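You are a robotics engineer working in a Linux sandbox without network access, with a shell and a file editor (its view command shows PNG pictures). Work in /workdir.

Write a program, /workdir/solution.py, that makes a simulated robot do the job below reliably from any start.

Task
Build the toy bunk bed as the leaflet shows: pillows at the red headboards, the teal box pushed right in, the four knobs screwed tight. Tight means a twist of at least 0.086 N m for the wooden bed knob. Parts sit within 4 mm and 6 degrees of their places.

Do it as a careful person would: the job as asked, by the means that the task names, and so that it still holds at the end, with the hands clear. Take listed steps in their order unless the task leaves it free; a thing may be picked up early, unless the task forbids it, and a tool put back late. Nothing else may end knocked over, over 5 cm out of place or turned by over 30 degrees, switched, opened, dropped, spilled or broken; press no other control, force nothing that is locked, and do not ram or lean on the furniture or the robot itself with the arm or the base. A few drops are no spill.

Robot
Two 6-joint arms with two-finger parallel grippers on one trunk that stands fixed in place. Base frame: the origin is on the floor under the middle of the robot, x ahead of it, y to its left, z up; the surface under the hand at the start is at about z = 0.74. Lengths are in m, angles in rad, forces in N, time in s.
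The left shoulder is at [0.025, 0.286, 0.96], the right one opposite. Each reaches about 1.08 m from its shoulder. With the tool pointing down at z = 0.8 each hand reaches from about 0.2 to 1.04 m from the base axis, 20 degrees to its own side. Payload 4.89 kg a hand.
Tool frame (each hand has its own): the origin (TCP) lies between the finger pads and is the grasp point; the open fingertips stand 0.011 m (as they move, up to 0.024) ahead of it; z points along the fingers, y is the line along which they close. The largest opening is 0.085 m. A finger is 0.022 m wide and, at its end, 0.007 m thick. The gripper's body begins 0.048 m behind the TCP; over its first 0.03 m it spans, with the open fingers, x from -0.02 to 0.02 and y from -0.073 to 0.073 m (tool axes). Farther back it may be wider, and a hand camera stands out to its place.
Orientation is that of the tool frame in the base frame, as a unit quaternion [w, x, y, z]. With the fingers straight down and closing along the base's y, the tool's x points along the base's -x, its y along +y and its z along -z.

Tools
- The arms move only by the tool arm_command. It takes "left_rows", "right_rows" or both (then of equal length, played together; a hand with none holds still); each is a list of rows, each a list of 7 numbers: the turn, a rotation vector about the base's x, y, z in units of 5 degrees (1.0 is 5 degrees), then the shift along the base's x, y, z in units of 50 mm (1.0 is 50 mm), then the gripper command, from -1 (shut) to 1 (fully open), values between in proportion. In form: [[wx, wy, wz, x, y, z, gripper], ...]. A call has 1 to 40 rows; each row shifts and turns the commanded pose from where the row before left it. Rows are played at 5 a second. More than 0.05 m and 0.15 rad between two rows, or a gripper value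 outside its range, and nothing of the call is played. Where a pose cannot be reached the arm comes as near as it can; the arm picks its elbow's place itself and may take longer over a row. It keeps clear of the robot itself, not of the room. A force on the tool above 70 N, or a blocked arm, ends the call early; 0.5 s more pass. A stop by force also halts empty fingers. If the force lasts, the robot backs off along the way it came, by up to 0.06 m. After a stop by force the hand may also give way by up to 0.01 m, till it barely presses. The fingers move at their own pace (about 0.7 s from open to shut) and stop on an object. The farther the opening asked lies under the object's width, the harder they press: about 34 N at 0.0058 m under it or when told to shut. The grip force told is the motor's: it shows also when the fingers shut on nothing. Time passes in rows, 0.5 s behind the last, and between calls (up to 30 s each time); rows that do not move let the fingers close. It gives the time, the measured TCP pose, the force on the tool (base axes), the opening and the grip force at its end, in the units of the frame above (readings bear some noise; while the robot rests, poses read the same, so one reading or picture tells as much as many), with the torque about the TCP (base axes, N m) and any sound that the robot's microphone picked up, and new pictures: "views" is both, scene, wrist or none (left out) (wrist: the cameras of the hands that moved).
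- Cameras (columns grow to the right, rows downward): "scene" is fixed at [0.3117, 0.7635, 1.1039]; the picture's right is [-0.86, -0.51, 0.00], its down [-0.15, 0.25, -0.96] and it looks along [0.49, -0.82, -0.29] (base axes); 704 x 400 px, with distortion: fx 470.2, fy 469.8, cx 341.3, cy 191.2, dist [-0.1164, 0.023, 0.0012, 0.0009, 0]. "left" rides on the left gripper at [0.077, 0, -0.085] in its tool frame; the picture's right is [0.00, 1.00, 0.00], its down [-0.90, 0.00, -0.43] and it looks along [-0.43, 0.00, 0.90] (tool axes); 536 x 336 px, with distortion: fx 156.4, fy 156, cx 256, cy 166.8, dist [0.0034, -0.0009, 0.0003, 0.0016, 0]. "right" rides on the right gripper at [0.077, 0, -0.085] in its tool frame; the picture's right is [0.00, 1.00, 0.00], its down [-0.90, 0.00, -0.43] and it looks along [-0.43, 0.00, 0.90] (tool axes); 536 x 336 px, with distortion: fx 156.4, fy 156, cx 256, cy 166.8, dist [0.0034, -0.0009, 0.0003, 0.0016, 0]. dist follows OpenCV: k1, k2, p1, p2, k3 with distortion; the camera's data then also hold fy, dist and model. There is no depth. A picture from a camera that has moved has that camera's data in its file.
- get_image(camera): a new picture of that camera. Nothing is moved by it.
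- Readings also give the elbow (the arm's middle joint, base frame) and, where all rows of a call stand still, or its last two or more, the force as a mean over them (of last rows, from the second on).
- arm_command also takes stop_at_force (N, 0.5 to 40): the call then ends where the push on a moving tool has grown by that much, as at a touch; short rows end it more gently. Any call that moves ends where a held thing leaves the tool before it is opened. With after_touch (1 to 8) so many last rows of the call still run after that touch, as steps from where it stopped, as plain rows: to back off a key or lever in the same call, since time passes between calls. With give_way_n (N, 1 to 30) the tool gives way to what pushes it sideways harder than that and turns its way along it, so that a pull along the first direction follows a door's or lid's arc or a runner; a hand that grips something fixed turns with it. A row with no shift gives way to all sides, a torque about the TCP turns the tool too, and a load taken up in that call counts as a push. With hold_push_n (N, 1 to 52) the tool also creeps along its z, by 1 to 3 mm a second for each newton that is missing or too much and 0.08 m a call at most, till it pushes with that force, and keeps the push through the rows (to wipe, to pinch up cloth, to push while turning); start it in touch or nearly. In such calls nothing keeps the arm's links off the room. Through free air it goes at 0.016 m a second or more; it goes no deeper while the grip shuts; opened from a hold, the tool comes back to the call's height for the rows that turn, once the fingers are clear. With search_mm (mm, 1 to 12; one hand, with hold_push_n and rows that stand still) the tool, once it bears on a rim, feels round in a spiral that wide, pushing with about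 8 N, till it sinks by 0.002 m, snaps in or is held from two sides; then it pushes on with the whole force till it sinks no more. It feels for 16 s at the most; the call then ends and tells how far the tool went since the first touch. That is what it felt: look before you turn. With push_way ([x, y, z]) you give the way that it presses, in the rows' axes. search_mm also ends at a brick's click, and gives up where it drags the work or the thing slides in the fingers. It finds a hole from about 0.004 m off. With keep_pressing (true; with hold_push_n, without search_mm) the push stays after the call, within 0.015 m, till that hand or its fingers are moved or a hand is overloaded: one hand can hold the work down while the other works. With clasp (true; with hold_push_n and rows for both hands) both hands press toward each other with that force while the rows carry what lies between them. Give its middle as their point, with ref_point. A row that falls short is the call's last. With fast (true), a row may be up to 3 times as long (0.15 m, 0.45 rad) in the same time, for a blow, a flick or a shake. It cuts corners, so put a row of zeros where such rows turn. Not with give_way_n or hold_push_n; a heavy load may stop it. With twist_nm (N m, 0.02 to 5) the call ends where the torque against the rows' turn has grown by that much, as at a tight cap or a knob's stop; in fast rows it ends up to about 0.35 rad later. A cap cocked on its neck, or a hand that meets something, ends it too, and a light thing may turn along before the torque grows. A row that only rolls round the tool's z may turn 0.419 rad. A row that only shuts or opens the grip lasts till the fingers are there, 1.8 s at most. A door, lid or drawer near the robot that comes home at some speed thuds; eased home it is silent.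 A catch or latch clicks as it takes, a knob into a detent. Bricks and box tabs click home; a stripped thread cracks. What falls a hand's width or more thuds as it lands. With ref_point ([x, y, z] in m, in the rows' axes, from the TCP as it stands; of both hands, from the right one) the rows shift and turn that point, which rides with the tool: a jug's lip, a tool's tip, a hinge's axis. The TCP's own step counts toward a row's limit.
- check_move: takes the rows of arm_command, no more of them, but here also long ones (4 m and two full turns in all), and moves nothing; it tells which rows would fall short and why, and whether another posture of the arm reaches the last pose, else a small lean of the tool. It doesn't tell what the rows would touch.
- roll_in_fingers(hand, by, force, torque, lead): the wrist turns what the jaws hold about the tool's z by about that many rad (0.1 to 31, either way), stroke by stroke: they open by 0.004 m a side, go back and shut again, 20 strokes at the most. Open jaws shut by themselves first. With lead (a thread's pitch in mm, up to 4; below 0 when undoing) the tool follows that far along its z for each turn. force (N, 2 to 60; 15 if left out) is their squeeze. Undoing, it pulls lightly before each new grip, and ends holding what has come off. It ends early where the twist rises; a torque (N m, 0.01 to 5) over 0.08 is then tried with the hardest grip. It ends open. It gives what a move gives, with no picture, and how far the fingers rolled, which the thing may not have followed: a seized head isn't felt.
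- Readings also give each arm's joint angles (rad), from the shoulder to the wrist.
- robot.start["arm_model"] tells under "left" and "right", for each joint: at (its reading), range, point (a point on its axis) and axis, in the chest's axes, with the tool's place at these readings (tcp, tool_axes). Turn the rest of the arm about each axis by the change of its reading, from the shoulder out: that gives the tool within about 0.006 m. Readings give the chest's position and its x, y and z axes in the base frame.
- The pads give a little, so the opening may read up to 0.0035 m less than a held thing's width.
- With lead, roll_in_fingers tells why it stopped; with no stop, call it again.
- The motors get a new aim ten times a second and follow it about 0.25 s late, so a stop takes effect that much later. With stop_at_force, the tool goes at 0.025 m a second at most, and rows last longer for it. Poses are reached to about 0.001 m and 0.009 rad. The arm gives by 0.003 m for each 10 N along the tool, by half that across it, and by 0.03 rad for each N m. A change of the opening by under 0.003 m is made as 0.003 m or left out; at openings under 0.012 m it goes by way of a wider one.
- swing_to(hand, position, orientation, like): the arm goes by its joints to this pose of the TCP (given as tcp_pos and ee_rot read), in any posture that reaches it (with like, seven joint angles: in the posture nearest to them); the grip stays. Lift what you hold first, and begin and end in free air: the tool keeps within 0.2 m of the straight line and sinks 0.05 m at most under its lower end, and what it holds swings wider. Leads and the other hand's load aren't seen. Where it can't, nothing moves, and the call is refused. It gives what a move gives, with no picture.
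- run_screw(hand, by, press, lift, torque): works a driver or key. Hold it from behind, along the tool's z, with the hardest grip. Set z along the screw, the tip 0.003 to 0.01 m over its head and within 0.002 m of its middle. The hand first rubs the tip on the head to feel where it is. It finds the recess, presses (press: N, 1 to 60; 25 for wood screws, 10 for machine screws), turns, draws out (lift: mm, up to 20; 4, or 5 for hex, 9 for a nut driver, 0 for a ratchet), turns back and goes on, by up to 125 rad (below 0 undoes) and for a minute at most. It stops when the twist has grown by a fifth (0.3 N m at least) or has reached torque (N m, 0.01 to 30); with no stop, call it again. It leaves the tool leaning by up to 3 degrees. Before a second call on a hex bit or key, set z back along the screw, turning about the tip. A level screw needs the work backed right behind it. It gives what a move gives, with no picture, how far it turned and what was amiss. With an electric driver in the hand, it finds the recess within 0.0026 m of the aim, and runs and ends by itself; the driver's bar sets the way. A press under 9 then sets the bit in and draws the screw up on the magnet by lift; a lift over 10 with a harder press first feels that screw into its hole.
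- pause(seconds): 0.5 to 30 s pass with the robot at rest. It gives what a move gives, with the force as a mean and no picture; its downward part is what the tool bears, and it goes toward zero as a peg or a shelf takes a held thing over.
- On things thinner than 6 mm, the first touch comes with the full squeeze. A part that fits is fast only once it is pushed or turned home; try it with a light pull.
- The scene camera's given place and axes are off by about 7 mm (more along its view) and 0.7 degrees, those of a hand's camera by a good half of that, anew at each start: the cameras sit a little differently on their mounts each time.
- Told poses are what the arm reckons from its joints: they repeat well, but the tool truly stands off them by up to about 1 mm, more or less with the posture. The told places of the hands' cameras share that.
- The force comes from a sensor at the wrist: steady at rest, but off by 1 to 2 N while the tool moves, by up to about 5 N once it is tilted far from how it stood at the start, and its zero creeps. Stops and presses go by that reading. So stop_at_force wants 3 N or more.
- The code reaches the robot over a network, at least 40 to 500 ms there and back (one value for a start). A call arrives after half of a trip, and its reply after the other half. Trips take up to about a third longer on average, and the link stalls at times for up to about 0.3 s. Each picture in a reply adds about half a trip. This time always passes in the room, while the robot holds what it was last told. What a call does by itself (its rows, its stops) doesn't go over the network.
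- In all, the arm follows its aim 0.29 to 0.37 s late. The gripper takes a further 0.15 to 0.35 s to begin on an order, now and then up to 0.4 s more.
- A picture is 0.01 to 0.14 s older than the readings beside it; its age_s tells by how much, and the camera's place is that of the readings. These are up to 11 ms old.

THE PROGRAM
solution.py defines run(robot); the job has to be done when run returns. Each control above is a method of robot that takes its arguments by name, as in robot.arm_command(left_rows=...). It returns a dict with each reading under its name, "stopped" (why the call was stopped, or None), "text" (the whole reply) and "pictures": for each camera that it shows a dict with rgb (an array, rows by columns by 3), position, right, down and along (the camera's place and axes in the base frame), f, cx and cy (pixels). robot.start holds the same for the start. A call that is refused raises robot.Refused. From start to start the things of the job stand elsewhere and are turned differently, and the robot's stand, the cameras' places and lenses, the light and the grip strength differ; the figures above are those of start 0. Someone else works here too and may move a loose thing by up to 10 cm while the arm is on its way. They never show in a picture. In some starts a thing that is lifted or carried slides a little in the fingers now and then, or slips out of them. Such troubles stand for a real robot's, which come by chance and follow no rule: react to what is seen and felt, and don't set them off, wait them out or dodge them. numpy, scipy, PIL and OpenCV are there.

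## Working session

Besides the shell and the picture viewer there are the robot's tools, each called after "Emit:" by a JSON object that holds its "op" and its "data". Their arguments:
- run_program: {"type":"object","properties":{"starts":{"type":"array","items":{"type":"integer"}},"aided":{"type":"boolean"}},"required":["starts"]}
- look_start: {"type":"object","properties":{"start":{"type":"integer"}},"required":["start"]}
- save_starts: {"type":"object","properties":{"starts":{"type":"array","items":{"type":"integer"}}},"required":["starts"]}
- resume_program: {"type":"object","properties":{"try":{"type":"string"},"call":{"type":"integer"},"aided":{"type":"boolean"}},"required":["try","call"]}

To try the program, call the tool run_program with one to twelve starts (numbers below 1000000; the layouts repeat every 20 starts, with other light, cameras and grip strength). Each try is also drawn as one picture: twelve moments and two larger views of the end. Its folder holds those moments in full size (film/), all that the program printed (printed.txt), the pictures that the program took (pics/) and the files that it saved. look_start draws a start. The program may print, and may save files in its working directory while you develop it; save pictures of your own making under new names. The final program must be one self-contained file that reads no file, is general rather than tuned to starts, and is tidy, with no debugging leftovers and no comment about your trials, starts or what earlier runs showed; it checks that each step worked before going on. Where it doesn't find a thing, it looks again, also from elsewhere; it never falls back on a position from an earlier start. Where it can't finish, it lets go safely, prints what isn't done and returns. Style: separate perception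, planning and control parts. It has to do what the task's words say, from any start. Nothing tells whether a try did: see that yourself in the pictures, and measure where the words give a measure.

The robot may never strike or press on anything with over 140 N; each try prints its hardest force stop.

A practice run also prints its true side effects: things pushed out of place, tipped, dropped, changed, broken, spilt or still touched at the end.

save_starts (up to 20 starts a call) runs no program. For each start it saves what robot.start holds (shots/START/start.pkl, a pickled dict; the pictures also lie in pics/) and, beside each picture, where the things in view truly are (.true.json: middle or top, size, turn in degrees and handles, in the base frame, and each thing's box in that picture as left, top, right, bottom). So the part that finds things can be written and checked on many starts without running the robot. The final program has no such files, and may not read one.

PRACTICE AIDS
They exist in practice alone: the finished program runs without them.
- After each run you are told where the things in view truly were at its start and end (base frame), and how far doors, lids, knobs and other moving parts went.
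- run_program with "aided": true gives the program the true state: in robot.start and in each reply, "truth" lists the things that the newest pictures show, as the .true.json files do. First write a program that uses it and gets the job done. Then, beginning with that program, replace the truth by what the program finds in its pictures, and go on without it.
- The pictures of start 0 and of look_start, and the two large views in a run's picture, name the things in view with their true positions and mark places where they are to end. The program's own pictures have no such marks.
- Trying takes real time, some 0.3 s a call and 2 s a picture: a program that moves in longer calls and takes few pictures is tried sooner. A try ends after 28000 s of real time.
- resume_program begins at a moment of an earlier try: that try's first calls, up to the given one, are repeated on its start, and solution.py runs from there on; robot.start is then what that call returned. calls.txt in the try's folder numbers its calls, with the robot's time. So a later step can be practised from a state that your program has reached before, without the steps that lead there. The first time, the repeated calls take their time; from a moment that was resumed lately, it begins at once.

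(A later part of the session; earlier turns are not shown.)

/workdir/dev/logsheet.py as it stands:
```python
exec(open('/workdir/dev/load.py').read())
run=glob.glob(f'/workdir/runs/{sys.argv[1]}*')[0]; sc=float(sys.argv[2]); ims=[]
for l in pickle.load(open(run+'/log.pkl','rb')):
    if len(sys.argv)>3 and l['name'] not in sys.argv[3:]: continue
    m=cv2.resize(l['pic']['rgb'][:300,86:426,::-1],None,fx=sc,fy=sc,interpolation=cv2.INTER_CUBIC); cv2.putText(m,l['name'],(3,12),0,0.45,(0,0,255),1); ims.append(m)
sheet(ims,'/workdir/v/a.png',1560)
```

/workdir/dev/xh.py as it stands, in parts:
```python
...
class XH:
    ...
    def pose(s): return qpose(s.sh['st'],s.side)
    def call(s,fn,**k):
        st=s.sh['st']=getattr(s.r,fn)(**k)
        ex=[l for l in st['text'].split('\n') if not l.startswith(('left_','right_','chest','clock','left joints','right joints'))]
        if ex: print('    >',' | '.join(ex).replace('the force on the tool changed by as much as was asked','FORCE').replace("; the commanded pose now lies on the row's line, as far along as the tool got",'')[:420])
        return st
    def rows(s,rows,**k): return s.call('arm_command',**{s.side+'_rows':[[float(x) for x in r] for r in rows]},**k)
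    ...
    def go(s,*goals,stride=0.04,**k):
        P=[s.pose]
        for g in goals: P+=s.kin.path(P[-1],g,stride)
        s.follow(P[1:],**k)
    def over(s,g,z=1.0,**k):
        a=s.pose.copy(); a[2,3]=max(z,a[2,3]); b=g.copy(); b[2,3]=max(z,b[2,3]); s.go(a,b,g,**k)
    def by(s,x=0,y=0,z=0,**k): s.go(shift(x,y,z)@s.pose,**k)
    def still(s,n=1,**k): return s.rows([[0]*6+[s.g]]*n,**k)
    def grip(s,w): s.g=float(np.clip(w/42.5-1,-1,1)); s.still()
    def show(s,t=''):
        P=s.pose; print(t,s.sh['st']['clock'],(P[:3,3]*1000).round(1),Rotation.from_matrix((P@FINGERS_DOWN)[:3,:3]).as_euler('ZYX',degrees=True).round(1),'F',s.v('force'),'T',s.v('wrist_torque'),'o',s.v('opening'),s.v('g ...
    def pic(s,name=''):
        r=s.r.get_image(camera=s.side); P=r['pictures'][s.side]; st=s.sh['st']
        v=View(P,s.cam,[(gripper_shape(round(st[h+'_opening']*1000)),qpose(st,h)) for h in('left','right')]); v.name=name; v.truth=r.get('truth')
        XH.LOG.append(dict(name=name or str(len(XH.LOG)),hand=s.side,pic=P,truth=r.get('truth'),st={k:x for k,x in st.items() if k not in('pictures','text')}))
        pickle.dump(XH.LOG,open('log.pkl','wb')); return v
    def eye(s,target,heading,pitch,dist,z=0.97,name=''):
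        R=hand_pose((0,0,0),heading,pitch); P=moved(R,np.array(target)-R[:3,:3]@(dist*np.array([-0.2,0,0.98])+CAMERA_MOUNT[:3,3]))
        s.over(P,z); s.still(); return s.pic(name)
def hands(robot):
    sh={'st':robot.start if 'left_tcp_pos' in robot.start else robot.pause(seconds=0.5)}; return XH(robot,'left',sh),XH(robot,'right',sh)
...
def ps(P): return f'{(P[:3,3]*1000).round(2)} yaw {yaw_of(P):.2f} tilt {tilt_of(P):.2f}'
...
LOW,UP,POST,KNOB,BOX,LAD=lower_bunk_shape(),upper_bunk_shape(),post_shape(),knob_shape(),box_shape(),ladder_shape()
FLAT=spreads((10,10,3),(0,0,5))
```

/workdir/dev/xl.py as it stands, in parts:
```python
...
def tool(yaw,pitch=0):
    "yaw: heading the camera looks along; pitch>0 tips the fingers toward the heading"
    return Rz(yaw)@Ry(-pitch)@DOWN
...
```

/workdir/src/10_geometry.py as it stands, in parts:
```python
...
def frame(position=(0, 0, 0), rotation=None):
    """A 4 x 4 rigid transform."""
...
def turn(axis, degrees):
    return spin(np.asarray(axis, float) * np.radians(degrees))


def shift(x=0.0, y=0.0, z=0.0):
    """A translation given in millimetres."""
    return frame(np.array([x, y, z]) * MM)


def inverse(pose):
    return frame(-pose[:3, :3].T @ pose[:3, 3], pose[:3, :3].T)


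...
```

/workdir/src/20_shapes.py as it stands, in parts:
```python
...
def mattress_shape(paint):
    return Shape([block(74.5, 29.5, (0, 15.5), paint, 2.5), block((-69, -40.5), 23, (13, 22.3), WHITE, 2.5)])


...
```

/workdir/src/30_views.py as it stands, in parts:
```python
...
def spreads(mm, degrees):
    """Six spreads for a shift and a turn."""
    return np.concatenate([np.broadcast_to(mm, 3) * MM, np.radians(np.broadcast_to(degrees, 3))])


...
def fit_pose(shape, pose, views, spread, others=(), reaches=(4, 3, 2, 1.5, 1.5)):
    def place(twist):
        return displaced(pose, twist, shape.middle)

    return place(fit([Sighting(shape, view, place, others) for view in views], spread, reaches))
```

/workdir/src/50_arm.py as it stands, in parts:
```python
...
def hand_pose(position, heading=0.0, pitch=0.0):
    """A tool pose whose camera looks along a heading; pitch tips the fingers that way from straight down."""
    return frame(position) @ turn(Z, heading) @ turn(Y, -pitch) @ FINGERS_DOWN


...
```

```bash
cd /workdir && tail -2 runs/010_start9/calls.txt; cat > solution.py <<'E'
exec(open('/workdir/dev/xh.py').read())
def run(robot):
    L,R=hands(robot)
    L.cam.correction,R.cam.correction=pickle.load(open('/workdir/dev/cam9.pkl','rb'))
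    P=frame((0.4773,0.1290,0.7394))@turn(Z,-91.15); M=mattress_shape(BLUE)
    U=P@shift(z=128.3)
    tr=lambda v,*n:[(t['centre'],t['yaw'],t['tilt']) for t in v.truth if any(k in t['name'] for k in n)]
    L.grip(22); L.by(z=70); L.over(hand_pose((0.47,0.36,0.93),-90,50),0.99)
    R.grip(40)
    v=R.eye((0.528,-0.03,0.79),0,0,0.17,0.99); K=fit_pose(KNOB,frame((0.528,-0.03,0.7622)),[v],spreads((5,5,0.3),0)); print('knob',ps(K))
    G=hand_pose((0,0,0.042),0)
    R.go(shift(z=30)@K@G,K@G,stride=0.02); R.grip(0); R.show('shut'); R.by(z=30); R.still(3); R.show('up')
    S=U@shift(-86,-34,UPPER_TOP); S=frame(S[:3,3]); print('seat',ps(S))
    R.over(shift(z=25)@S@G,0.99); R.still(); v=R.pic('kheld'); v2=L.pic('kheldL'); print(tr(v,'knob','post'))
    posts=[(POST,P@shift(*h,26.3)) for h in POST_HOLES]
    for vv in (v2,v):
        Q=fit_pose(KNOB,v.tool@inverse(G),[vv],spreads(2,(2,2,0))); print('in hand',ps(G@inverse(v.tool)@Q))
        U2=fit_pose(UP,U,[vv],FLAT,posts+[(KNOB,Q)]); print('up',ps(U2),'rel',ps(inverse(U2)@Q))
    S=frame((U2@shift(-86,-34,UPPER_TOP))[:3,3])
    R.go(shift(z=16)@S@G,stride=0.01); R.show('above'); print('expected final',(S@G)[:3,3]*1000); L.pic('kabove')
    for k in range(2): R.by(z=-15,stop_at_force=3,stride=0.002); R.show('down')
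    v=L.pic('kdown'); print(tr(v,'knob','upper'))
    for k in range(6):
        t=time.time(); R.rows([[0,0,-4.5,0,0,0,R.g]]*(1 if k else 1),hold_push_n=3,twist_nm=0.1); R.show('roll'); print(time.time()-t)
    v=L.pic('kroll'); print(tr(v,'knob','upper'))
E
```

```text
230 436.6 s arm_command
231 436.9 s get_image
```

Emit:
{"op": "resume_program", "data": {"try": "010_start9", "call": 231, "aided": true}}

```text
start 9: the program ran to its end; ended at 484 s after 28 calls; force stops 0; side effects: bb knob0 is still touched; picture: runs/011_start9/film.png
truly, at the start (base frame, m): lower toy bunk middle [0.611, 0.094, 0.779], turned -173.0 degrees; upper toy bunk middle [0.731, 0.356, 0.765], turned -88.0 degrees; blue toy mattress middle [0.515, 0.303, 0.76], turned 63.0 degrees; yellow toy mattress middle [0.63, 0.353, 0.76], turned -88.0 degrees; toy bed post middle [0.771, -0.047, 0.81], turned -96.0 degrees; toy bed post middle [0.767, -0.095, 0.81], turned -96.0 degrees; toy bed post middle [0.762, -0.142, 0.81], turned -96.0 degrees; toy bed post middle [0.757, -0.19, 0.81], turned -96.0 degrees; long guard rail middle [0.695, -0.092, 0.775], turned -96.0 degrees; short guard rail middle [0.642, -0.062, 0.775], turned -96.0 degrees; toy ladder middle [0.692, -0.221, 0.83], turned -96.0 degrees; toy bed box middle [0.599, -0.198, 0.773], turned -96.0 degrees; wooden bed knob middle [0.528, -0.03, 0.782], turned -96.0 degrees; wooden bed knob middle [0.522, -0.09, 0.782], turned -96.0 degrees; wooden bed knob middle [0.516, -0.15, 0.782], turned -96.0 degrees; wooden bed knob middle [0.51, -0.209, 0.782], turned -96.0 degrees
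truly, at the end (base frame, m): lower toy bunk middle [0.469, 0.129, 0.779], turned -91.0 degrees; upper toy bunk middle [0.477, 0.13, 0.885], turned -91.0 degrees; blue toy mattress middle [0.477, 0.13, 0.79], turned -91.0 degrees; yellow toy mattress middle [0.63, 0.354, 0.76], turned -89.0 degrees; toy bed post middle [0.512, 0.215, 0.831], turned -91.0 degrees; toy bed post middle [0.51, 0.043, 0.831], turned -91.0 degrees; toy bed post middle [0.444, 0.216, 0.831], turned -93.0 degrees; toy bed post middle [0.442, 0.044, 0.831], turned 89.0 degrees; long guard rail middle [0.695, -0.092, 0.775], turned -96.0 degrees; short guard rail middle [0.642, -0.062, 0.775], turned -96.0 degrees; toy ladder middle [0.692, -0.221, 0.83], turned -96.0 degrees; toy bed box middle [0.467, 0.168, 0.75], turned -91.0 degrees; wooden bed knob middle [0.444, 0.217, 0.912], turned 134.0 degrees; wooden bed knob middle [0.516, -0.15, 0.782], turned -96.0 degrees; wooden bed knob middle [0.51, -0.209, 0.782], turned -96.0 degrees; plain toy board middle [0.643, 0.355, 0.744], turned -89.0 degrees
.00 tilt 0.00
shut 463.5 [528.  -29.9 804.3] [-0.5  0.3  0.1] F [0.5, -0.1, 1.4] T [0.07, 0.05, 0.01] o 0.0217 34.0
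up 465.9 [527.5 -29.7 833.7] [-0.5  0.3 -0. ] F [0.3, 0.0, 0.4] T [0.0, 0.04, 0.0] o 0.0217 33.6
seat [445.03 215.67 885.  ] yaw 0.00 tilt 0.00
[([0.513, 0.215, 0.831], -91.0, 0), ([0.51, 0.043, 0.831], -91.0, 0), ([0.445, 0.216, 0.831], -91.0, 0), ([0.442, 0.044, 0.831], 89.0, 0), ([0.445, 0.216, 0.931], -96.0, 2), ([0.522, -0.09, 0.782], -96.0, 0), ([0.516, -0.15, 0.782], -96.0, 0), ([0.51, -0.209, 0.782], -96.0, 0)]
in hand [-1.6   0.11 -0.37] yaw 0.00 tilt 0.32
up [474.5  128.75 864.98] yaw -91.30 tilt 0.00 rel [-87.51 -33.29  44.23] yaw 91.41 tilt 0.19
in hand [ 0.41 -0.72  0.18] yaw 0.00 tilt 1.02
up [477.25 130.73 867.5 ] yaw -90.58 tilt 0.00 rel [-85.1  -32.9   42.26] yaw 90.70 tilt 1.07
above 472.2 [444.2 217.5 942.8] [ 0.1 -0.2 -0.1] F [0.6, 0.2, 0.5] T [-0.02, 0.09, 0.0] o 0.0217 33.8
expected final [444.118 217.071 926.801]
    > stopped in row 6 (right hand): FORCE
down 474.6 [444.5 217.7 934.8] [ 0.1 -0.2 -0. ] F [1.0, 0.2, 1.2] T [0.05, 0.11, 0.0] o 0.0217 33.8
    > stopped in row 3 (right hand): FORCE
down 476.0 [444.5 217.8 934.8] [ 0.1 -0.2 -0. ] F [0.8, 0.3, 0.9] T [0.01, 0.09, 0.01] o 0.0217 33.7
[([0.477, 0.13, 0.885], -91.0, 0), ([0.444, 0.218, 0.913], -98.0, 1), ([0.522, -0.09, 0.782], -96.0, 0), ([0.516, -0.15, 0.782], -96.0, 0), ([0.51, -0.209, 0.782], -96.0, 0)]
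roll 477.6 [444.6 217.3 934.7] [-22.3   0.    0.2] F [1.4, 0.0, 2.5] T [0.09, 0.0, 0.01] o 0.0217 34.0
2.4427878856658936
roll 478.6 [444.7 217.5 934.6] [-45.    0.1   0.2] F [1.5, 0.4, 3.0] T [0.02, -0.02, 0.01] o 0.0217 33.4
1.9109773635864258
roll 479.8 [444.3 217.4 934.4] [-67.4   0.    0.3] F [1.3, -0.1, 3.6] T [0.06, -0.09, 0.0] o 0.0217 34.3
2.235825300216675
roll 480.9 [444.1 217.2 934.3] [-89.8  -0.1   0.4] F [1.6, 0.2, 0.9] T [-0.04, 0.02, 0.01] o 0.0217 34.1
2.3754470348358154
roll 481.9 [444.5 217.7 934.2] [-112.4    0.     0.2] F [1.2, -0.5, 3.1] T [-0.15, -0.02, 0.02] o 0.0217 34.3
2.2544727325439453
    > right hand out of reach, approached as far as the arm can: row 1 (row 1: joint 6 at its end (1 is at the shoulder); short by 0.0 m and 0.14 rad)
roll 483.3 [444.7 217.5 934.1] [-126.9   -0.1    0.1] F [1.1, -0.7, 3.5] T [-0.01, 0.01, 0.0] o 0.0217 33.6
2.624911308288574
[([0.477, 0.13, 0.885], -91.0, 0), ([0.444, 0.217, 0.912], 134.0, 1), ([0.522, -0.09, 0.782], -96.0, 0), ([0.516, -0.15, 0.782], -96.0, 0), ([0.51, -0.209, 0.782], -96.0, 0)]
```

```bash
cd /workdir && tail -2 runs/011_start9/calls.txt; cat > solution.py <<'E'
exec(open('/workdir/dev/xh.py').read())
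def run(robot):
    L,R=hands(robot)
    tr=lambda v,*n:[(t['centre'],t['yaw'],t['tilt']) for t in v.truth if any(k in t['name'] for k in n)]
    t=time.time(); R.call('roll_in_fingers',hand='right',by=31,torque=0.11,lead=2); R.show('rolled'); print(time.time()-t, R.v('joint angles'))
    v=L.pic('kroll'); print(tr(v,'knob','upper','lower'))
    print([t for t in v.truth if 'knob' in t['name']][0])
E
```

```text
258 483.3 s arm_command
259 483.5 s get_image
```

Emit:
{"op": "resume_program", "data": {"try": "011_start9", "call": 259, "aided": true}}

```text
start 9: the program ran to its end; ended at 544 s after 2 calls; force stops 0; side effects: none; picture: runs/012_start9/film.png
truly, at the start (base frame, m): lower toy bunk middle [0.611, 0.094, 0.779], turned -173.0 degrees; upper toy bunk middle [0.731, 0.356, 0.765], turned -88.0 degrees; blue toy mattress middle [0.515, 0.303, 0.76], turned 63.0 degrees; yellow toy mattress middle [0.63, 0.353, 0.76], turned -88.0 degrees; toy bed post middle [0.771, -0.047, 0.81], turned -96.0 degrees; toy bed post middle [0.767, -0.095, 0.81], turned -96.0 degrees; toy bed post middle [0.762, -0.142, 0.81], turned -96.0 degrees; toy bed post middle [0.757, -0.19, 0.81], turned -96.0 degrees; long guard rail middle [0.695, -0.092, 0.775], turned -96.0 degrees; short guard rail middle [0.642, -0.062, 0.775], turned -96.0 degrees; toy ladder middle [0.692, -0.221, 0.83], turned -96.0 degrees; toy bed box middle [0.599, -0.198, 0.773], turned -96.0 degrees; wooden bed knob middle [0.528, -0.03, 0.782], turned -96.0 degrees; wooden bed knob middle [0.522, -0.09, 0.782], turned -96.0 degrees; wooden bed knob middle [0.516, -0.15, 0.782], turned -96.0 degrees; wooden bed knob middle [0.51, -0.209, 0.782], turned -96.0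 degrees
truly, at the end (base frame, m): lower toy bunk middle [0.469, 0.129, 0.779], turned -91.0 degrees; upper toy bunk middle [0.477, 0.13, 0.885], turned -91.0 degrees; blue toy mattress middle [0.477, 0.13, 0.79], turned -91.0 degrees; yellow toy mattress middle [0.63, 0.354, 0.76], turned -89.0 degrees; toy bed post middle [0.512, 0.215, 0.831], turned -91.0 degrees; toy bed post middle [0.51, 0.043, 0.831], turned -91.0 degrees; toy bed post middle [0.444, 0.216, 0.831], turned -93.0 degrees; toy bed post middle [0.442, 0.044, 0.831], turned 89.0 degrees; long guard rail middle [0.695, -0.092, 0.775], turned -96.0 degrees; short guard rail middle [0.642, -0.062, 0.775], turned -96.0 degrees; toy ladder middle [0.692, -0.221, 0.83], turned -96.0 degrees; toy bed box middle [0.467, 0.168, 0.75], turned -91.0 degrees; wooden bed knob middle [0.444, 0.215, 0.909], turned -26.0 degrees; wooden bed knob middle [0.51, -0.209, 0.782], turned -96.0 degrees; plain toy board middle [0.643, 0.355, 0.744], turned -89.0 degrees; drilled toy board middle [0.64, -0.132, 0.751], turned -96.0 degrees
    > fingers rolled: 15.359 | strokes: 6
rolled 543.7 [443.6 216.4 932.1] [-106.8   -0.2    0.8] F [1.0, 0.9, 0.7] T [-0.11, 0.15, -0.01] o 0.0315 0.0
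81.17802262306213 [0.852, 0.654, 0.0, 1.236, 1.892, 1.585, 2.717]
[([0.469, 0.129, 0.779], -91.0, 0), ([0.477, 0.13, 0.885], -91.0, 0), ([0.444, 0.215, 0.909], -26.0, 0), ([0.522, -0.09, 0.782], -96.0, 0)]
{'name': 'wooden bed knob', 'centre': [0.444, 0.215, 0.909], 'size': [0.022, 0.022, 0.039], 'yaw': -26.0, 'tilt': 0, 'foot_top_z': [0.89, 0.929]}
```

```bash
cd /workdir && tail -2 runs/012_start9/calls.txt; cat > solution.py <<'E'
exec(open('/workdir/dev/xh.py').read())
def run(robot):
    L,R=hands(robot)
    tr=lambda v,*n:[(t['centre'],t['yaw'],t['tilt']) for t in v.truth if any(k in t['name'] for k in n)]
    op=30/42.5-1
    R.g=op; R.rows([[0,0,4.5,0,0,0,op]]*13); R.show('back'); print(R.v('joint angles'))
    for k in range(7):
        t=time.time()
        R.g=-1; R.still(); R.show('shut')
        st=R.rows([[0,0,-4.5,0,0,-1.25/16/50,-1]]*12,twist_nm=0.05); R.show('turned'); print(R.v('joint angles')[-1])
        if st['stopped']: break
        R.g=op; R.rows([[0]*6+[op]]+[[0,0,4.5,0,0,0,op]]*12); R.show('back'); print(time.time()-t)
    v=L.pic('kroll'); print(tr(v,'knob','upper','lower','post'))
E
```

```text
260 543.7 s roll_in_fingers
261 543.9 s get_image
```

Emit:
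{"op": "resume_program", "data": {"try": "012_start9", "call": 261, "aided": true}}

```text
start 9: the program ran to its end; ended at 552 s after 4 calls; force stops 0; side effects: bb knob0 is still touched; picture: runs/013_start9/film.png
truly, at the start (base frame, m): lower toy bunk middle [0.611, 0.094, 0.779], turned -173.0 degrees; upper toy bunk middle [0.731, 0.356, 0.765], turned -88.0 degrees; blue toy mattress middle [0.515, 0.303, 0.76], turned 63.0 degrees; yellow toy mattress middle [0.63, 0.353, 0.76], turned -88.0 degrees; toy bed post middle [0.771, -0.047, 0.81], turned -96.0 degrees; toy bed post middle [0.767, -0.095, 0.81], turned -96.0 degrees; toy bed post middle [0.762, -0.142, 0.81], turned -96.0 degrees; toy bed post middle [0.757, -0.19, 0.81], turned -96.0 degrees; long guard rail middle [0.695, -0.092, 0.775], turned -96.0 degrees; short guard rail middle [0.642, -0.062, 0.775], turned -96.0 degrees; toy ladder middle [0.692, -0.221, 0.83], turned -96.0 degrees; toy bed box middle [0.599, -0.198, 0.773], turned -96.0 degrees; wooden bed knob middle [0.528, -0.03, 0.782], turned -96.0 degrees; wooden bed knob middle [0.522, -0.09, 0.782], turned -96.0 degrees; wooden bed knob middle [0.516, -0.15, 0.782], turned -96.0 degrees; wooden bed knob middle [0.51, -0.209, 0.782], turned -96.0 degrees
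truly, at the end (base frame, m): lower toy bunk middle [0.468, 0.129, 0.779], turned -90.0 degrees; upper toy bunk middle [0.477, 0.129, 0.885], turned -91.0 degrees; blue toy mattress middle [0.477, 0.129, 0.79], turned -91.0 degrees; yellow toy mattress middle [0.63, 0.354, 0.76], turned -89.0 degrees; toy bed post middle [0.511, 0.215, 0.831], turned -90.0 degrees; toy bed post middle [0.51, 0.043, 0.831], turned -90.0 degrees; toy bed post middle [0.443, 0.215, 0.831], turned -87.0 degrees; toy bed post middle [0.442, 0.043, 0.831], turned 89.0 degrees; long guard rail middle [0.695, -0.092, 0.775], turned -96.0 degrees; short guard rail middle [0.642, -0.062, 0.775], turned -96.0 degrees; toy ladder middle [0.692, -0.221, 0.83], turned -96.0 degrees; toy bed box middle [0.466, 0.168, 0.75], turned -90.0 degrees; wooden bed knob middle [0.443, 0.215, 0.909], turned -148.0 degrees; plain toy board middle [0.643, 0.355, 0.744], turned -89.0 degrees; drilled toy board middle [0.64, -0.132, 0.751], turned -96.0 degrees
back 547.6 [443.8 216.4 931.9] [-174.6   -0.4    0.6] F [0.7, 0.3, 0.3] T [-0.04, 0.11, 0.0] o 0.0315 0.0
[0.848, 0.661, 0.0, 1.222, 1.869, 1.574, -2.388]
shut 549.1 [443.9 216.3 931.8] [-174.5   -0.4    0.6] F [1.0, 0.1, 0.2] T [0.0, 0.14, 0.0] o 0.0217 33.6
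    > stopped in row 8 (right hand): the torque grew by the amount asked; the commanded pose is now the measured one
turned 551.6 [444.3 216.  931.6] [63.8 -0.1  0.4] F [0.9, 0.4, 0.3] T [-0.03, 0.12, 0.03] o 0.0217 34.0
-0.271
[([0.468, 0.129, 0.779], -90.0, 0), ([0.477, 0.129, 0.885], -91.0, 0), ([0.511, 0.215, 0.831], -90.0, 0), ([0.51, 0.043, 0.831], -90.0, 0), ([0.443, 0.215, 0.831], -87.0, 0), ([0.442, 0.043, 0.831], 89.0, 0), ([0.443, 0.216, 0.909], -148.0, 0), ([0.516, -0.15, 0.782], -96.0, 0), ([0.51, -0.209, 0.782], -96.0, 0)]
```

```bash
cd /workdir && tail -2 runs/013_start9/calls.txt; cat > solution.py <<'E'
exec(open('/workdir/dev/xh.py').read())
def run(robot):
    L,R=hands(robot)
    tr=lambda v,*n:[(t['centre'],t['yaw']) for t in v.truth if any(k in t['name'] for k in n)]
    L.go(hand_pose((0.44,0.30,0.87),-90,62),stride=0.01); L.show('eye'); L.still(); L.pic('side')
    for k in range(14):
        st=R.rows([[0,0,-2,0,0,-1.25/36/50,-1]]*2+[[0]*6+[-1]]*2); R.show('turned')
        if k%4==3: v=L.pic('kroll'); print(tr(v,'knob','lower','post')[:6])
E
```

```text
264 551.6 s arm_command
265 551.9 s get_image
```

Emit:
{"op": "resume_program", "data": {"try": "013_start9", "call": 265, "aided": true}}

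```text
start 9: the program ran to its end; ended at 577 s after 20 calls; force stops 0; side effects: bb knob0 is still touched; picture: runs/014_start9/film.png
truly, at the start (base frame, m): lower toy bunk middle [0.611, 0.094, 0.779], turned -173.0 degrees; upper toy bunk middle [0.731, 0.356, 0.765], turned -88.0 degrees; blue toy mattress middle [0.515, 0.303, 0.76], turned 63.0 degrees; yellow toy mattress middle [0.63, 0.353, 0.76], turned -88.0 degrees; toy bed post middle [0.771, -0.047, 0.81], turned -96.0 degrees; toy bed post middle [0.767, -0.095, 0.81], turned -96.0 degrees; toy bed post middle [0.762, -0.142, 0.81], turned -96.0 degrees; toy bed post middle [0.757, -0.19, 0.81], turned -96.0 degrees; long guard rail middle [0.695, -0.092, 0.775], turned -96.0 degrees; short guard rail middle [0.642, -0.062, 0.775], turned -96.0 degrees; toy ladder middle [0.692, -0.221, 0.83], turned -96.0 degrees; toy bed box middle [0.599, -0.198, 0.773], turned -96.0 degrees; wooden bed knob middle [0.528, -0.03, 0.782], turned -96.0 degrees; wooden bed knob middle [0.522, -0.09, 0.782], turned -96.0 degrees; wooden bed knob middle [0.516, -0.15, 0.782], turned -96.0 degrees; wooden bed knob middle [0.51, -0.209, 0.782], turned -96.0 degrees
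truly, at the end (base frame, m): lower toy bunk middle [0.469, 0.129, 0.779], turned -91.0 degrees; upper toy bunk middle [0.479, 0.127, 0.885], turned -92.0 degrees; blue toy mattress middle [0.478, 0.129, 0.79], turned -91.0 degrees; yellow toy mattress middle [0.63, 0.354, 0.76], turned -89.0 degrees; toy bed post middle [0.515, 0.213, 0.831], turned -91.0 degrees; toy bed post middle [0.51, 0.041, 0.831], turned -91.0 degrees; toy bed post middle [0.447, 0.214, 0.832], turned -92.0 degrees; toy bed post middle [0.442, 0.043, 0.831], turned 89.0 degrees; long guard rail middle [0.695, -0.092, 0.775], turned -96.0 degrees; short guard rail middle [0.642, -0.062, 0.775], turned -96.0 degrees; toy ladder middle [0.692, -0.221, 0.83], turned -96.0 degrees; toy bed box middle [0.466, 0.168, 0.75], turned -91.0 degrees; wooden bed knob middle [0.449, 0.213, 0.909], turned 20.0 degrees; wooden bed knob middle [0.522, -0.09, 0.782], turned -96.0 degrees; wooden bed knob middle [0.516, -0.15, 0.782], turned -96.0 degrees; wooden bed knob middle [0.51, -0.209, 0.782], turned -96.0 degrees
16.1  -0.2   0.3] F [1.1, -0.1, 0.3] T [-0.08, 0.14, 0.01] o 0.0217 34.4
[([0.468, 0.129, 0.779], -90.0), ([0.511, 0.215, 0.831], -90.0), ([0.509, 0.043, 0.831], -90.0), ([0.443, 0.216, 0.831], -93.0), ([0.442, 0.043, 0.831], 89.0), ([0.443, 0.216, 0.909], 132.0)]
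turned 564.5 [443.9 215.5 931.2] [-35.9  -0.1   0.3] F [0.8, 0.2, 0.6] T [-0.08, 0.09, 0.0] o 0.0217 34.5
turned 566.1 [444.  215.5 931.1] [-56.   -0.2   0.4] F [0.9, 0.2, 0.7] T [-0.04, 0.13, 0.01] o 0.0217 33.6
turned 567.8 [443.9 215.8 931.1] [-76.   -0.4   0.3] F [0.7, -0.3, 0.7] T [0.0, 0.07, 0.01] o 0.0217 34.1
turned 569.4 [444.  215.7 931. ] [-96.   -0.4   0.4] F [0.5, 0.3, 0.4] T [-0.08, 0.06, 0.01] o 0.0217 33.2
[([0.468, 0.129, 0.779], -90.0), ([0.511, 0.215, 0.831], -90.0), ([0.509, 0.043, 0.831], -90.0), ([0.443, 0.216, 0.831], -93.0), ([0.442, 0.044, 0.831], 89.0), ([0.444, 0.217, 0.908], 52.0)]
turned 571.4 [444.  215.6 931.3] [-115.9   -0.5    0.5] F [1.2, 0.3, 0.7] T [-0.1, 0.16, 0.01] o 0.0217 33.6
    > right hand out of reach, approached as far as the arm can: row 2 (row 2: joint 6 at its end (1 is at the shoulder); short by 0.001 m and 0.157 rad)
turned 572.6 [445.1 215.8 931. ] [-126.9   -0.2    0.2] F [0.7, -0.1, 0.2] T [-0.15, 0.06, 0.03] o 0.0217 33.7
    > right hand out of reach, approached as far as the arm can: row 1 (row 1: joint 6 at its end (1 is at the shoulder); short by 0.001 m and 0.175 rad)
turned 573.6 [445.5 214.6 930.9] [-126.8   -0.1   -0.1] F [0.5, 0.9, 0.4] T [-0.06, 0.13, 0.02] o 0.0217 33.6
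    > right hand out of reach, approached as far as the arm can: row 1 (row 1: joint 6 at its end (1 is at the shoulder); short by 0.001 m and 0.175 rad)
turned 574.6 [446.9 213.3 930.9] [-127.3   -0.1   -0.3] F [-0.4, 1.4, 0.4] T [0.05, 0.23, 0.01] o 0.0217 33.8
[([0.468, 0.129, 0.779], -91.0), ([0.513, 0.214, 0.831], -91.0), ([0.51, 0.042, 0.831], -91.0), ([0.445, 0.215, 0.831], -92.0), ([0.442, 0.043, 0.831], 89.0), ([0.447, 0.215, 0.908], 21.0)]
    > right hand out of reach, approached as far as the arm can: row 1 (row 1: joint 6 at its end (1 is at the shoulder); short by 0.001 m and 0.175 rad)
turned 576.0 [448.3 212.8 931.3] [-127.3   -0.1   -0.4] F [0.3, 0.5, 0.4] T [0.06, 0.14, 0.0] o 0.0217 33.9
    > right hand out of reach, approached as far as the arm can: row 1 (row 1: joint 6 at its end (1 is at the shoulder); short by 0.001 m and 0.175 rad)
turned 577.1 [449.1 211.9 931.3] [-127.5   -0.1   -0.7] F [-0.7, 1.3, 0.7] T [0.08, 0.24, 0.04] o 0.0217 34.0
```

```bash
cd /workdir && head -8 runs/014_start9/printed.txt | cut -c1-200; tail -22 runs/014_start9/calls.txt | head -14; python3 dev/logsheet.py 014 2 side; cat > solution.py <<'E'
exec(open('/workdir/dev/xh.py').read())
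def run(robot):
    L,R=hands(robot)
    tr=lambda v,*n:[(t['centre'],t['yaw']) for t in v.truth if any(k in t['name'] for k in n)]
    op=30/42.5-1
    for k in range(8):
        t=time.time()
        n=int((np.degrees(R.v('joint angles')[-1])+150)/22.5)
        R.g=op; R.rows([[0]*6+[op]]+[[0,0,4.5,0,0,0,op]]*n+[[0]*6+[-1]]); R.g=-1; R.show('back')
        st=R.rows([[0,0,-4.5,0,0,-1.25/16/50,-1]]*12,twist_nm=0.05); R.show('turned'); print(R.v('joint angles')[-1],time.time()-t)
        v=L.pic('kroll'); print(tr(v,'knob','lower','post')[:6])
        if st['stopped'] and R.v('wrist_torque')[2]>0.045: break
E
```

```text
eye 554.6 [440.3 299.8 870.7] [-90.  -61.8   0.2] F [-0.5, 2.7, 0.4] T [-0.13, 0.01, 0.07] o 0.0224 0.1
turned 557.6 [444.4 215.8 931.3] [44.3 -0.   0.4] F [1.0, 0.5, 0.1] T [-0.13, 0.12, -0.01] o 0.0217 33.9
turned 559.2 [444.5 215.6 931.2] [24.1 -0.1  0.3] F [1.0, 0.0, 0.9] T [-0.08, 0.11, 0.01] o 0.0217 33.7
turned 560.9 [444.5 215.4 931.2] [ 4.1 -0.1  0.3] F [0.9, -0.7, 0.6] T [-0.27, 0.07, 0.01] o 0.0217 33.7
turned 562.5 [443.8 215.7 931.2] [-16.1  -0.2   0.3] F [1.1, -0.1, 0.3] T [-0.08, 0.14, 0.01] o 0.0217 34.4
[([0.468, 0.129, 0.779], -90.0), ([0.511, 0.215, 0.831], -90.0), ([0.509, 0.043, 0.831], -90.0), ([0.443, 0.216, 0.831], -93.0), ([0.442, 0.043, 0.831], 89.0), ([0.443, 0.216, 0.909], 132.0)]
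turned 564.5 [443.9 215.5 931.2] [-35.9  -0.1   0.3] F [0.8, 0.2, 0.6] T [-0.08, 0.09, 0.0] o 0.0217 34.5
turned 566.1 [444.  215.5 931.1] [-56.   -0.2   0.4] F [0.9, 0.2, 0.7] T [-0.04, 0.13, 0.01] o 0.0217 33.6
264 551.6 s arm_command
265 551.9 s get_image
266 554.6 s arm_command
267 555.6 s arm_command
268 555.9 s get_image
269 557.6 s arm_command
270 559.2 s arm_command
271 560.9 s arm_command
272 562.5 s arm_command
273 562.7 s get_image
274 564.5 s arm_command
275 566.1 s arm_command
276 567.8 s arm_command
277 569.4 s arm_command
```

View /workdir/v/a.png

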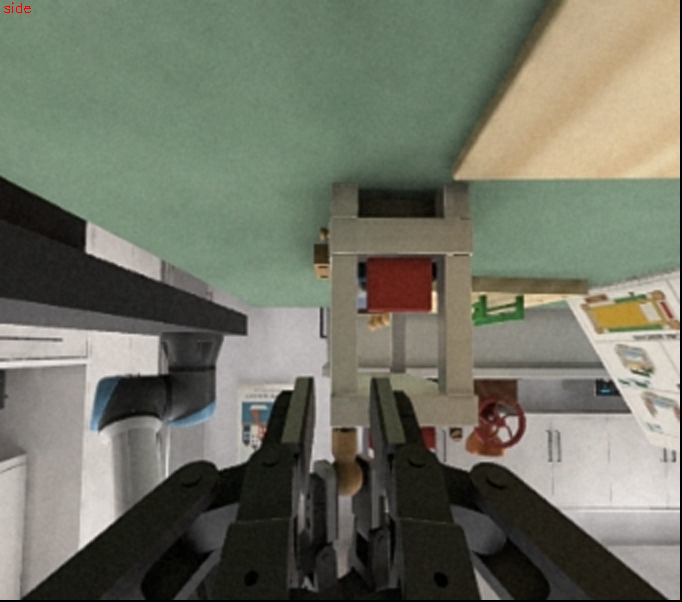

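Emit:
{"op": "resume_program", "data": {"try": "014_start9", "call": 277, "aided": true}}

```text
start 9: the program ran to its end; ended at 622 s after 24 calls; force stops 0; side effects: bb knob0 is still touched; picture: runs/015_start9/film.png
truly, at the start (base frame, m): lower toy bunk middle [0.611, 0.094, 0.779], turned -173.0 degrees; upper toy bunk middle [0.731, 0.356, 0.765], turned -88.0 degrees; blue toy mattress middle [0.515, 0.303, 0.76], turned 63.0 degrees; yellow toy mattress middle [0.63, 0.353, 0.76], turned -88.0 degrees; toy bed post middle [0.771, -0.047, 0.81], turned -96.0 degrees; toy bed post middle [0.767, -0.095, 0.81], turned -96.0 degrees; toy bed post middle [0.762, -0.142, 0.81], turned -96.0 degrees; toy bed post middle [0.757, -0.19, 0.81], turned -96.0 degrees; long guard rail middle [0.695, -0.092, 0.775], turned -96.0 degrees; short guard rail middle [0.642, -0.062, 0.775], turned -96.0 degrees; toy ladder middle [0.692, -0.221, 0.83], turned -96.0 degrees; toy bed box middle [0.599, -0.198, 0.773], turned -96.0 degrees; wooden bed knob middle [0.528, -0.03, 0.782], turned -96.0 degrees; wooden bed knob middle [0.522, -0.09, 0.782], turned -96.0 degrees; wooden bed knob middle [0.516, -0.15, 0.782], turned -96.0 degrees; wooden bed knob middle [0.51, -0.209, 0.782], turned -96.0 degrees
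truly, at the end (base frame, m): lower toy bunk middle [0.436, 0.125, 0.779], turned -111.0 degrees; upper toy bunk middle [0.446, 0.122, 0.885], turned -110.0 degrees; blue toy mattress middle [0.444, 0.122, 0.79], turned -112.0 degrees; yellow toy mattress middle [0.63, 0.354, 0.76], turned -89.0 degrees; toy bed post middle [0.507, 0.19, 0.831], turned -111.0 degrees; toy bed post middle [0.446, 0.03, 0.831], turned -111.0 degrees; toy bed post middle [0.443, 0.215, 0.831], turned -111.0 degrees; toy bed post middle [0.382, 0.054, 0.831], turned 69.0 degrees; long guard rail middle [0.695, -0.092, 0.775], turned -96.0 degrees; short guard rail middle [0.642, -0.062, 0.775], turned -96.0 degrees; toy ladder middle [0.692, -0.221, 0.83], turned -96.0 degrees; toy bed box middle [0.443, 0.165, 0.75], turned -114.0 degrees; wooden bed knob middle [0.443, 0.215, 0.905], turned -136.0 degrees; wooden bed knob middle [0.522, -0.09, 0.782], turned -96.0 degrees; wooden bed knob middle [0.516, -0.15, 0.782], turned -96.0 degrees; wooden bed knob middle [0.51, -0.209, 0.782], turned -96.0 degrees
 [131.   -0.    0.5] F [0.5, -0.6, 1.2] T [0.02, 0.11, -0.05] o 0.0213 33.5
-1.44 11.358770847320557
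[([0.468, 0.129, 0.779], -90.0), ([0.511, 0.215, 0.831], -90.0), ([0.511, 0.044, 0.831], -90.0), ([0.443, 0.216, 0.831], -92.0), ([0.443, 0.043, 0.831], 90.0), ([0.443, 0.216, 0.905], -99.0)]
back 609.2 [443.8 215.2 928. ] [176.4  -0.1   0.5] F [0.5, -0.1, 0.8] T [-0.06, 0.08, 0.01] o 0.0217 33.9
    > stopped in row 2 (right hand): the torque grew by the amount asked; the commanded pose is now the measured one
turned 610.4 [443.6 215.1 927.9] [169.   -0.1   0.6] F [0.2, 0.1, 0.5] T [-0.13, 0.12, -0.1] o 0.0213 33.6
-2.101 7.3359808921813965
[([0.469, 0.129, 0.779], -90.0), ([0.512, 0.215, 0.831], -90.0), ([0.512, 0.044, 0.831], -90.0), ([0.443, 0.215, 0.831], -91.0), ([0.444, 0.043, 0.831], 90.0), ([0.443, 0.215, 0.905], -113.0)]
back 613.6 [443.7 215.  928. ] [-167.9   -0.     0.5] F [0.9, 0.0, 0.9] T [-0.07, 0.09, 0.0] o 0.0217 34.4
    > stopped in row 2 (right hand): the torque grew by the amount asked; the commanded pose is now the measured one
turned 614.7 [443.6 214.9 927.9] [-173.    -0.1    0.6] F [0.0, -0.2, 0.6] T [-0.05, 0.07, -0.17] o 0.0213 34.0
-2.416 7.344581127166748
[([0.464, 0.127, 0.779], -94.0), ([0.512, 0.211, 0.831], -94.0), ([0.503, 0.039, 0.831], -94.0), ([0.444, 0.215, 0.831], -94.0), ([0.435, 0.043, 0.831], 86.0), ([0.443, 0.215, 0.905], -125.0)]
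back 617.0 [443.7 214.8 928. ] [-172.5   -0.1    0.4] F [0.7, -0.5, 0.6] T [0.01, 0.09, -0.01] o 0.0213 33.9
    > stopped in row 2 (right hand): the torque grew by the amount asked; the commanded pose is now the measured one
turned 618.1 [443.5 215.  928. ] [-177.1   -0.1    0.3] F [-0.4, 0.1, 0.4] T [0.04, 0.12, -0.02] o 0.0213 34.4
-2.346 7.788217544555664
[([0.423, 0.127, 0.779], -119.0), ([0.503, 0.182, 0.831], -119.0), ([0.42, 0.031, 0.831], -119.0), ([0.444, 0.215, 0.831], -119.0), ([0.36, 0.064, 0.831], 61.0), ([0.444, 0.215, 0.905], -131.0)]
back 620.3 [443.8 214.9 928.1] [-176.2   -0.1    0.3] F [0.5, 0.5, 1.3] T [-0.1, 0.1, 0.0] o 0.0213 33.6
    > stopped in row 2 (right hand): the torque grew by the amount asked; the commanded pose is now the measured one
turned 621.4 [443.8 214.8 928. ] [179.   -0.1   0.3] F [-0.1, 0.3, 0.9] T [0.05, 0.06, -0.12] o 0.0207 33.1
-2.278 6.763916015625
[([0.436, 0.125, 0.779], -111.0), ([0.507, 0.19, 0.831], -111.0), ([0.446, 0.03, 0.831], -111.0), ([0.443, 0.215, 0.831], -111.0), ([0.382, 0.054, 0.831], 69.0), ([0.443, 0.215, 0.905], -136.0)]
```

```bash
cd /workdir && cat runs/015_start9/printed.txt | cut -c1-260; tail -26 runs/015_start9/calls.txt
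```

```text
back 574.6 [444.4 216.3 931.7] [-163.5   -0.4    0.5] F [0.7, 0.4, 0.8] T [-0.05, 0.09, -0.01] o 0.0217 33.4
turned 579.1 [444.1 215.7 930.6] [-73.6  -0.4   0.3] F [0.5, 0.6, 1.6] T [-0.06, 0.05, 0.03] o 0.0217 33.3
2.133 15.181285858154297
[([0.468, 0.129, 0.779], -90.0), ([0.511, 0.215, 0.831], -90.0), ([0.51, 0.042, 0.831], -90.0), ([0.443, 0.215, 0.831], -93.0), ([0.442, 0.043, 0.831], 89.0), ([0.444, 0.215, 0.907], 143.0)]
back 584.3 [444.3 215.6 930.3] [-163.4   -0.2    0.4] F [0.6, 0.5, 0.7] T [-0.07, 0.08, 0.0] o 0.0217 33.9
turned 589.5 [443.9 215.8 929.3] [-73.5  -0.2   0.3] F [0.7, 0.7, 0.3] T [-0.01, 0.17, 0.0] o 0.0217 34.1
2.131 19.85943341255188
[([0.468, 0.129, 0.779], -91.0), ([0.511, 0.215, 0.831], -90.0), ([0.51, 0.043, 0.831], -90.0), ([0.443, 0.215, 0.831], -93.0), ([0.442, 0.043, 0.831], 89.0), ([0.444, 0.215, 0.907], -127.0)]
back 594.7 [444.  215.8 928.9] [-163.4   -0.2    0.3] F [0.5, 0.5, 0.6] T [-0.05, 0.11, 0.01] o 0.0217 34.0
turned 598.7 [443.9 216.5 927.9] [-73.5  -0.3   0.4] F [0.6, 0.4, 0.5] T [-0.09, 0.06, 0.01] o 0.0217 33.9
2.133 17.295947074890137
[([0.468, 0.129, 0.779], -91.0), ([0.511, 0.215, 0.831], -90.0), ([0.51, 0.043, 0.831], -90.0), ([0.444, 0.216, 0.831], -93.0), ([0.442, 0.043, 0.831], 89.0), ([0.444, 0.216, 0.906], -36.0)]
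back 604.1 [443.8 216.1 928.2] [-163.7   -0.2    0.7] F [0.9, 0.6, 0.6] T [-0.08, 0.14, 0.0] o 0.0217 33.5
    > stopped in row 4 (right hand): the torque grew by the amount asked; the commanded pose is now the measured one
turned 606.1 [443.8 215.2 927.9] [131.   -0.    0.5] F [0.5, -0.6, 1.2] T [0.02, 0.11, -0.05] o 0.0213 33.5
-1.44 11.358770847320557
[([0.468, 0.129, 0.779], -90.0), ([0.511, 0.215, 0.831], -90.0), ([0.511, 0.044, 0.831], -90.0), ([0.443, 0.216, 0.831], -92.0), ([0.443, 0.043, 0.831], 90.0), ([0.443, 0.216, 0.905], -99.0)]
back 609.2 [443.8 215.2 928. ] [176.4  -0.1   0.5] F [0.5, -0.1, 0.8] T [-0.06, 0.08, 0.01] o 0.0217 33.9
    > stopped in row 2 (right hand): the torque grew by the amount asked; the commanded pose is now the measured one
turned 610.4 [443.6 215.1 927.9] [169.   -0.1   0.6] F [0.2, 0.1, 0.5] T [-0.13, 0.12, -0.1] o 0.0213 33.6
-2.101 7.3359808921813965
[([0.469, 0.129, 0.779], -90.0), ([0.512, 0.215, 0.831], -90.0), ([0.512, 0.044, 0.831], -90.0), ([0.443, 0.215, 0.831], -91.0), ([0.444, 0.043, 0.831], 90.0), ([0.443, 0.215, 0.905], -113.0)]
back 613.6 [443.7 215.  928. ] [-167.9   -0.     0.5] F [0.9, 0.0, 0.9] T [-0.07, 0.09, 0.0] o 0.0217 34.4
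    > stopped in row 2 (right hand): the torque grew by the amount asked; the commanded pose is now the measured one
turned 614.7 [443.6 214.9 927.9] [-173.    -0.1    0.6] F [0.0, -0.2, 0.6] T [-0.05, 0.07, -0.17] o 0.0213 34.0
-2.416 7.344581127166748
[([0.464, 0.127, 0.779], -94.0), ([0.512, 0.211, 0.831], -94.0), ([0.503, 0.039, 0.831], -94.0), ([0.444, 0.215, 0.831], -94.0), ([0.435, 0.043, 0.831], 86.0), ([0.443, 0.215, 0.905], -125.0)]
back 617.0 [443.7 214.8 928. ] [-172.5   -0.1    0.4] F [0.7, -0.5, 0.6] T [0.01, 0.09, -0.01] o 0.0213 33.9
    > stopped in row 2 (right hand): the torque grew by the amount asked; the commanded pose is now the measured one
turned 618.1 [443.5 215.  928. ] [-177.1   -0.1    0.3] F [-0.4, 0.1, 0.4] T [0.04, 0.12, -0.02] o 0.0213 34.4
-2.346 7.788217544555664
[([0.423, 0.127, 0.779], -119.0), ([0.503, 0.182, 0.831], -119.0), ([0.42, 0.031, 0.831], -119.0), ([0.444, 0.215, 0.831], -119.0), ([0.36, 0.064, 0.831], 61.0), ([0.444, 0.215, 0.905], -131.0)]
back 620.3 [443.8 214.9 928.1] [-176.2   -0.1    0.3] F [0.5, 0.5, 1.3] T [-0.1, 0.1, 0.0] o 0.0213 33.6
    > stopped in row 2 (right hand): the torque grew by the amount asked; the commanded pose is now the measured one
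turned 621.4 [443.8 214.8 928. ] [179.   -0.1   0.3] F [-0.1, 0.3, 0.9] T [0.05, 0.06, -0.12] o 0.0207 33.1
-2.278 6.763916015625
[([0.436, 0.125, 0.779], -111.0), ([0.507, 0.19, 0.831], -111.0), ([0.446, 0.03, 0.831], -111.0), ([0.443, 0.215, 0.831], -111.0), ([0.382, 0.054, 0.831], 69.0), ([0.443, 0.215, 0.905], -136.0)]
276 567.8 s arm_command
277 569.4 s arm_command
278 574.6 s arm_command
279 579.1 s arm_command
280 579.3 s get_image
281 584.3 s arm_command
282 589.5 s arm_command
283 589.7 s get_image
284 594.7 s arm_command
285 598.7 s arm_command
286 598.9 s get_image
287 604.1 s arm_command
288 606.1 s arm_command
289 606.3 s get_image
290 609.2 s arm_command
291 610.4 s arm_command
292 610.6 s get_image
293 613.6 s arm_command
294 614.7 s arm_command
295 614.9 s get_image
296 617.0 s arm_command
297 618.1 s arm_command
298 618.3 s get_image
299 620.3 s arm_command
300 621.4 s arm_command
301 621.6 s get_image
```

```bash
cd /workdir && cat > solution.py <<'E'
exec(open('/workdir/dev/xh.py').read())
def run(robot):
    L,R=hands(robot); R.g=-1
    def tr():
        T=L.pic('k').truth; return [t['yaw'] for t in T if 'lower' in t['name']]+[t['yaw'] for t in T if 'post' in t['name']][2:3]+[(t['yaw'],t['centre'][2]) for t in T if 'knob' in t['name']][:1]
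    yaw=lambda:round(Rotation.from_matrix((R.pose@FINGERS_DOWN)[:3,:3]).as_euler('ZYX',degrees=True)[0],1)
    R.rows([[0,0,-2,0,0,-1.25/36/50,-1]]*3); print(yaw(),R.v('wrist_torque'),tr())
    for k in range(24):
        R.rows([[0,0,-0.4,0,0,0,-1]]*2); print(yaw(),R.v('wrist_torque'),R.v('force'),R.v('opening'),tr() if k%2 else '')
E
```

```text
(no output)
```

Emit:
{"op": "resume_program", "data": {"try": "015_start9", "call": 287, "aided": true}}

```text
start 9: the program ran to its end; ended at 640 s after 38 calls; force stops 0; side effects: bb knob0 is still touched; picture: runs/016_start9/film.png
truly, at the start (base frame, m): lower toy bunk middle [0.611, 0.094, 0.779], turned -173.0 degrees; upper toy bunk middle [0.731, 0.356, 0.765], turned -88.0 degrees; blue toy mattress middle [0.515, 0.303, 0.76], turned 63.0 degrees; yellow toy mattress middle [0.63, 0.353, 0.76], turned -88.0 degrees; toy bed post middle [0.771, -0.047, 0.81], turned -96.0 degrees; toy bed post middle [0.767, -0.095, 0.81], turned -96.0 degrees; toy bed post middle [0.762, -0.142, 0.81], turned -96.0 degrees; toy bed post middle [0.757, -0.19, 0.81], turned -96.0 degrees; long guard rail middle [0.695, -0.092, 0.775], turned -96.0 degrees; short guard rail middle [0.642, -0.062, 0.775], turned -96.0 degrees; toy ladder middle [0.692, -0.221, 0.83], turned -96.0 degrees; toy bed box middle [0.599, -0.198, 0.773], turned -96.0 degrees; wooden bed knob middle [0.528, -0.03, 0.782], turned -96.0 degrees; wooden bed knob middle [0.522, -0.09, 0.782], turned -96.0 degrees; wooden bed knob middle [0.516, -0.15, 0.782], turned -96.0 degrees; wooden bed knob middle [0.51, -0.209, 0.782], turned -96.0 degrees
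truly, at the end (base frame, m): lower toy bunk middle [0.44, 0.127, 0.779], turned -110.0 degrees; upper toy bunk middle [0.446, 0.124, 0.885], turned -111.0 degrees; blue toy mattress middle [0.449, 0.124, 0.79], turned -110.0 degrees; yellow toy mattress middle [0.63, 0.354, 0.76], turned -89.0 degrees; toy bed post middle [0.509, 0.193, 0.831], turned -110.0 degrees; toy bed post middle [0.449, 0.031, 0.831], turned -110.0 degrees; toy bed post middle [0.445, 0.217, 0.831], turned -114.0 degrees; toy bed post middle [0.385, 0.055, 0.831], turned 70.0 degrees; long guard rail middle [0.695, -0.092, 0.775], turned -96.0 degrees; short guard rail middle [0.642, -0.062, 0.775], turned -96.0 degrees; toy ladder middle [0.692, -0.221, 0.83], turned -96.0 degrees; toy bed box middle [0.452, 0.166, 0.75], turned -110.0 degrees; wooden bed knob middle [0.444, 0.217, 0.905], turned -152.0 degrees; wooden bed knob middle [0.522, -0.09, 0.782], turned -96.0 degrees; wooden bed knob middle [0.516, -0.15, 0.782], turned -96.0 degrees; wooden bed knob middle [0.51, -0.209, 0.782], turned -96.0 degrees
166.4 [-0.08, 0.09, 0.01] [-91.0, -93.0, (-65.0, 0.906)]
162.6 [-0.08, 0.15, 0.02] [1.3, 0.1, 0.5] 0.0217 
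158.4 [-0.08, 0.06, 0.01] [1.1, -1.2, 0.7] 0.0217 [-91.0, -94.0, (-73.0, 0.906)]
154.5 [-0.02, 0.05, 0.02] [0.7, -0.4, 0.5] 0.0217 
150.5 [-0.15, 0.12, 0.03] [1.1, -1.5, 0.8] 0.0217 [-91.0, -94.0, (-81.0, 0.905)]
146.5 [-0.06, 0.14, 0.03] [1.2, -0.5, 1.1] 0.0217 
142.4 [-0.02, 0.04, 0.02] [0.5, -0.5, 1.1] 0.0217 [-91.0, -94.0, (-89.0, 0.905)]
138.4 [-0.03, 0.06, 0.03] [0.8, -0.9, 0.6] 0.0217 
134.7 [0.02, 0.07, 0.04] [0.8, -0.6, 0.5] 0.0217 [-91.0, -94.0, (-97.0, 0.905)]
130.7 [-0.01, 0.14, 0.06] [1.4, -0.7, 0.8] 0.0217 
126.6 [-0.05, 0.08, 0.07] [0.3, -0.1, 0.6] 0.0213 [-91.0, -94.0, (-103.0, 0.905)]
122.6 [0.04, 0.04, 0.07] [0.7, 0.2, 0.7] 0.0213 
118.7 [-0.08, 0.08, 0.1] [0.6, 0.4, 0.7] 0.0213 [-91.0, -95.0, (-111.0, 0.905)]
114.9 [-0.07, 0.11, 0.13] [0.8, 0.4, 0.7] 0.0213 
110.9 [0.02, 0.13, 0.13] [0.9, -0.2, 1.0] 0.0213 [-91.0, -95.0, (-119.0, 0.905)]
106.9 [-0.05, 0.1, 0.17] [0.9, 0.4, 0.5] 0.0213 
102.9 [-0.1, 0.12, 0.17] [0.9, 0.6, 0.6] 0.0213 [-91.0, -95.0, (-124.0, 0.905)]
98.8 [0.0, 0.04, 0.18] [0.4, 0.2, 0.7] 0.0213 
94.8 [-0.06, 0.08, 0.21] [0.6, 0.3, 0.6] 0.0213 [-91.0, -95.0, (-130.0, 0.905)]
90.9 [-0.01, 0.07, 0.19] [1.8, 0.2, 0.8] 0.0213 
86.9 [0.01, 0.06, 0.15] [1.5, -0.3, 1.1] 0.0213 [-96.0, -100.0, (-137.0, 0.905)]
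83.0 [-0.06, 0.06, 0.16] [1.9, 0.6, 1.0] 0.0213 
78.8 [-0.05, 0.03, 0.18] [2.5, 0.7, 0.6] 0.0213 [-103.0, -107.0, (-145.0, 0.905)]
74.6 [-0.06, 0.06, 0.15] [1.7, -0.6, 1.5] 0.0213 
71.0 [-0.11, 0.11, 0.11] [1.9, -0.9, 1.3] 0.0213 [-110.0, 70.0, (-152.0, 0.905)]
```

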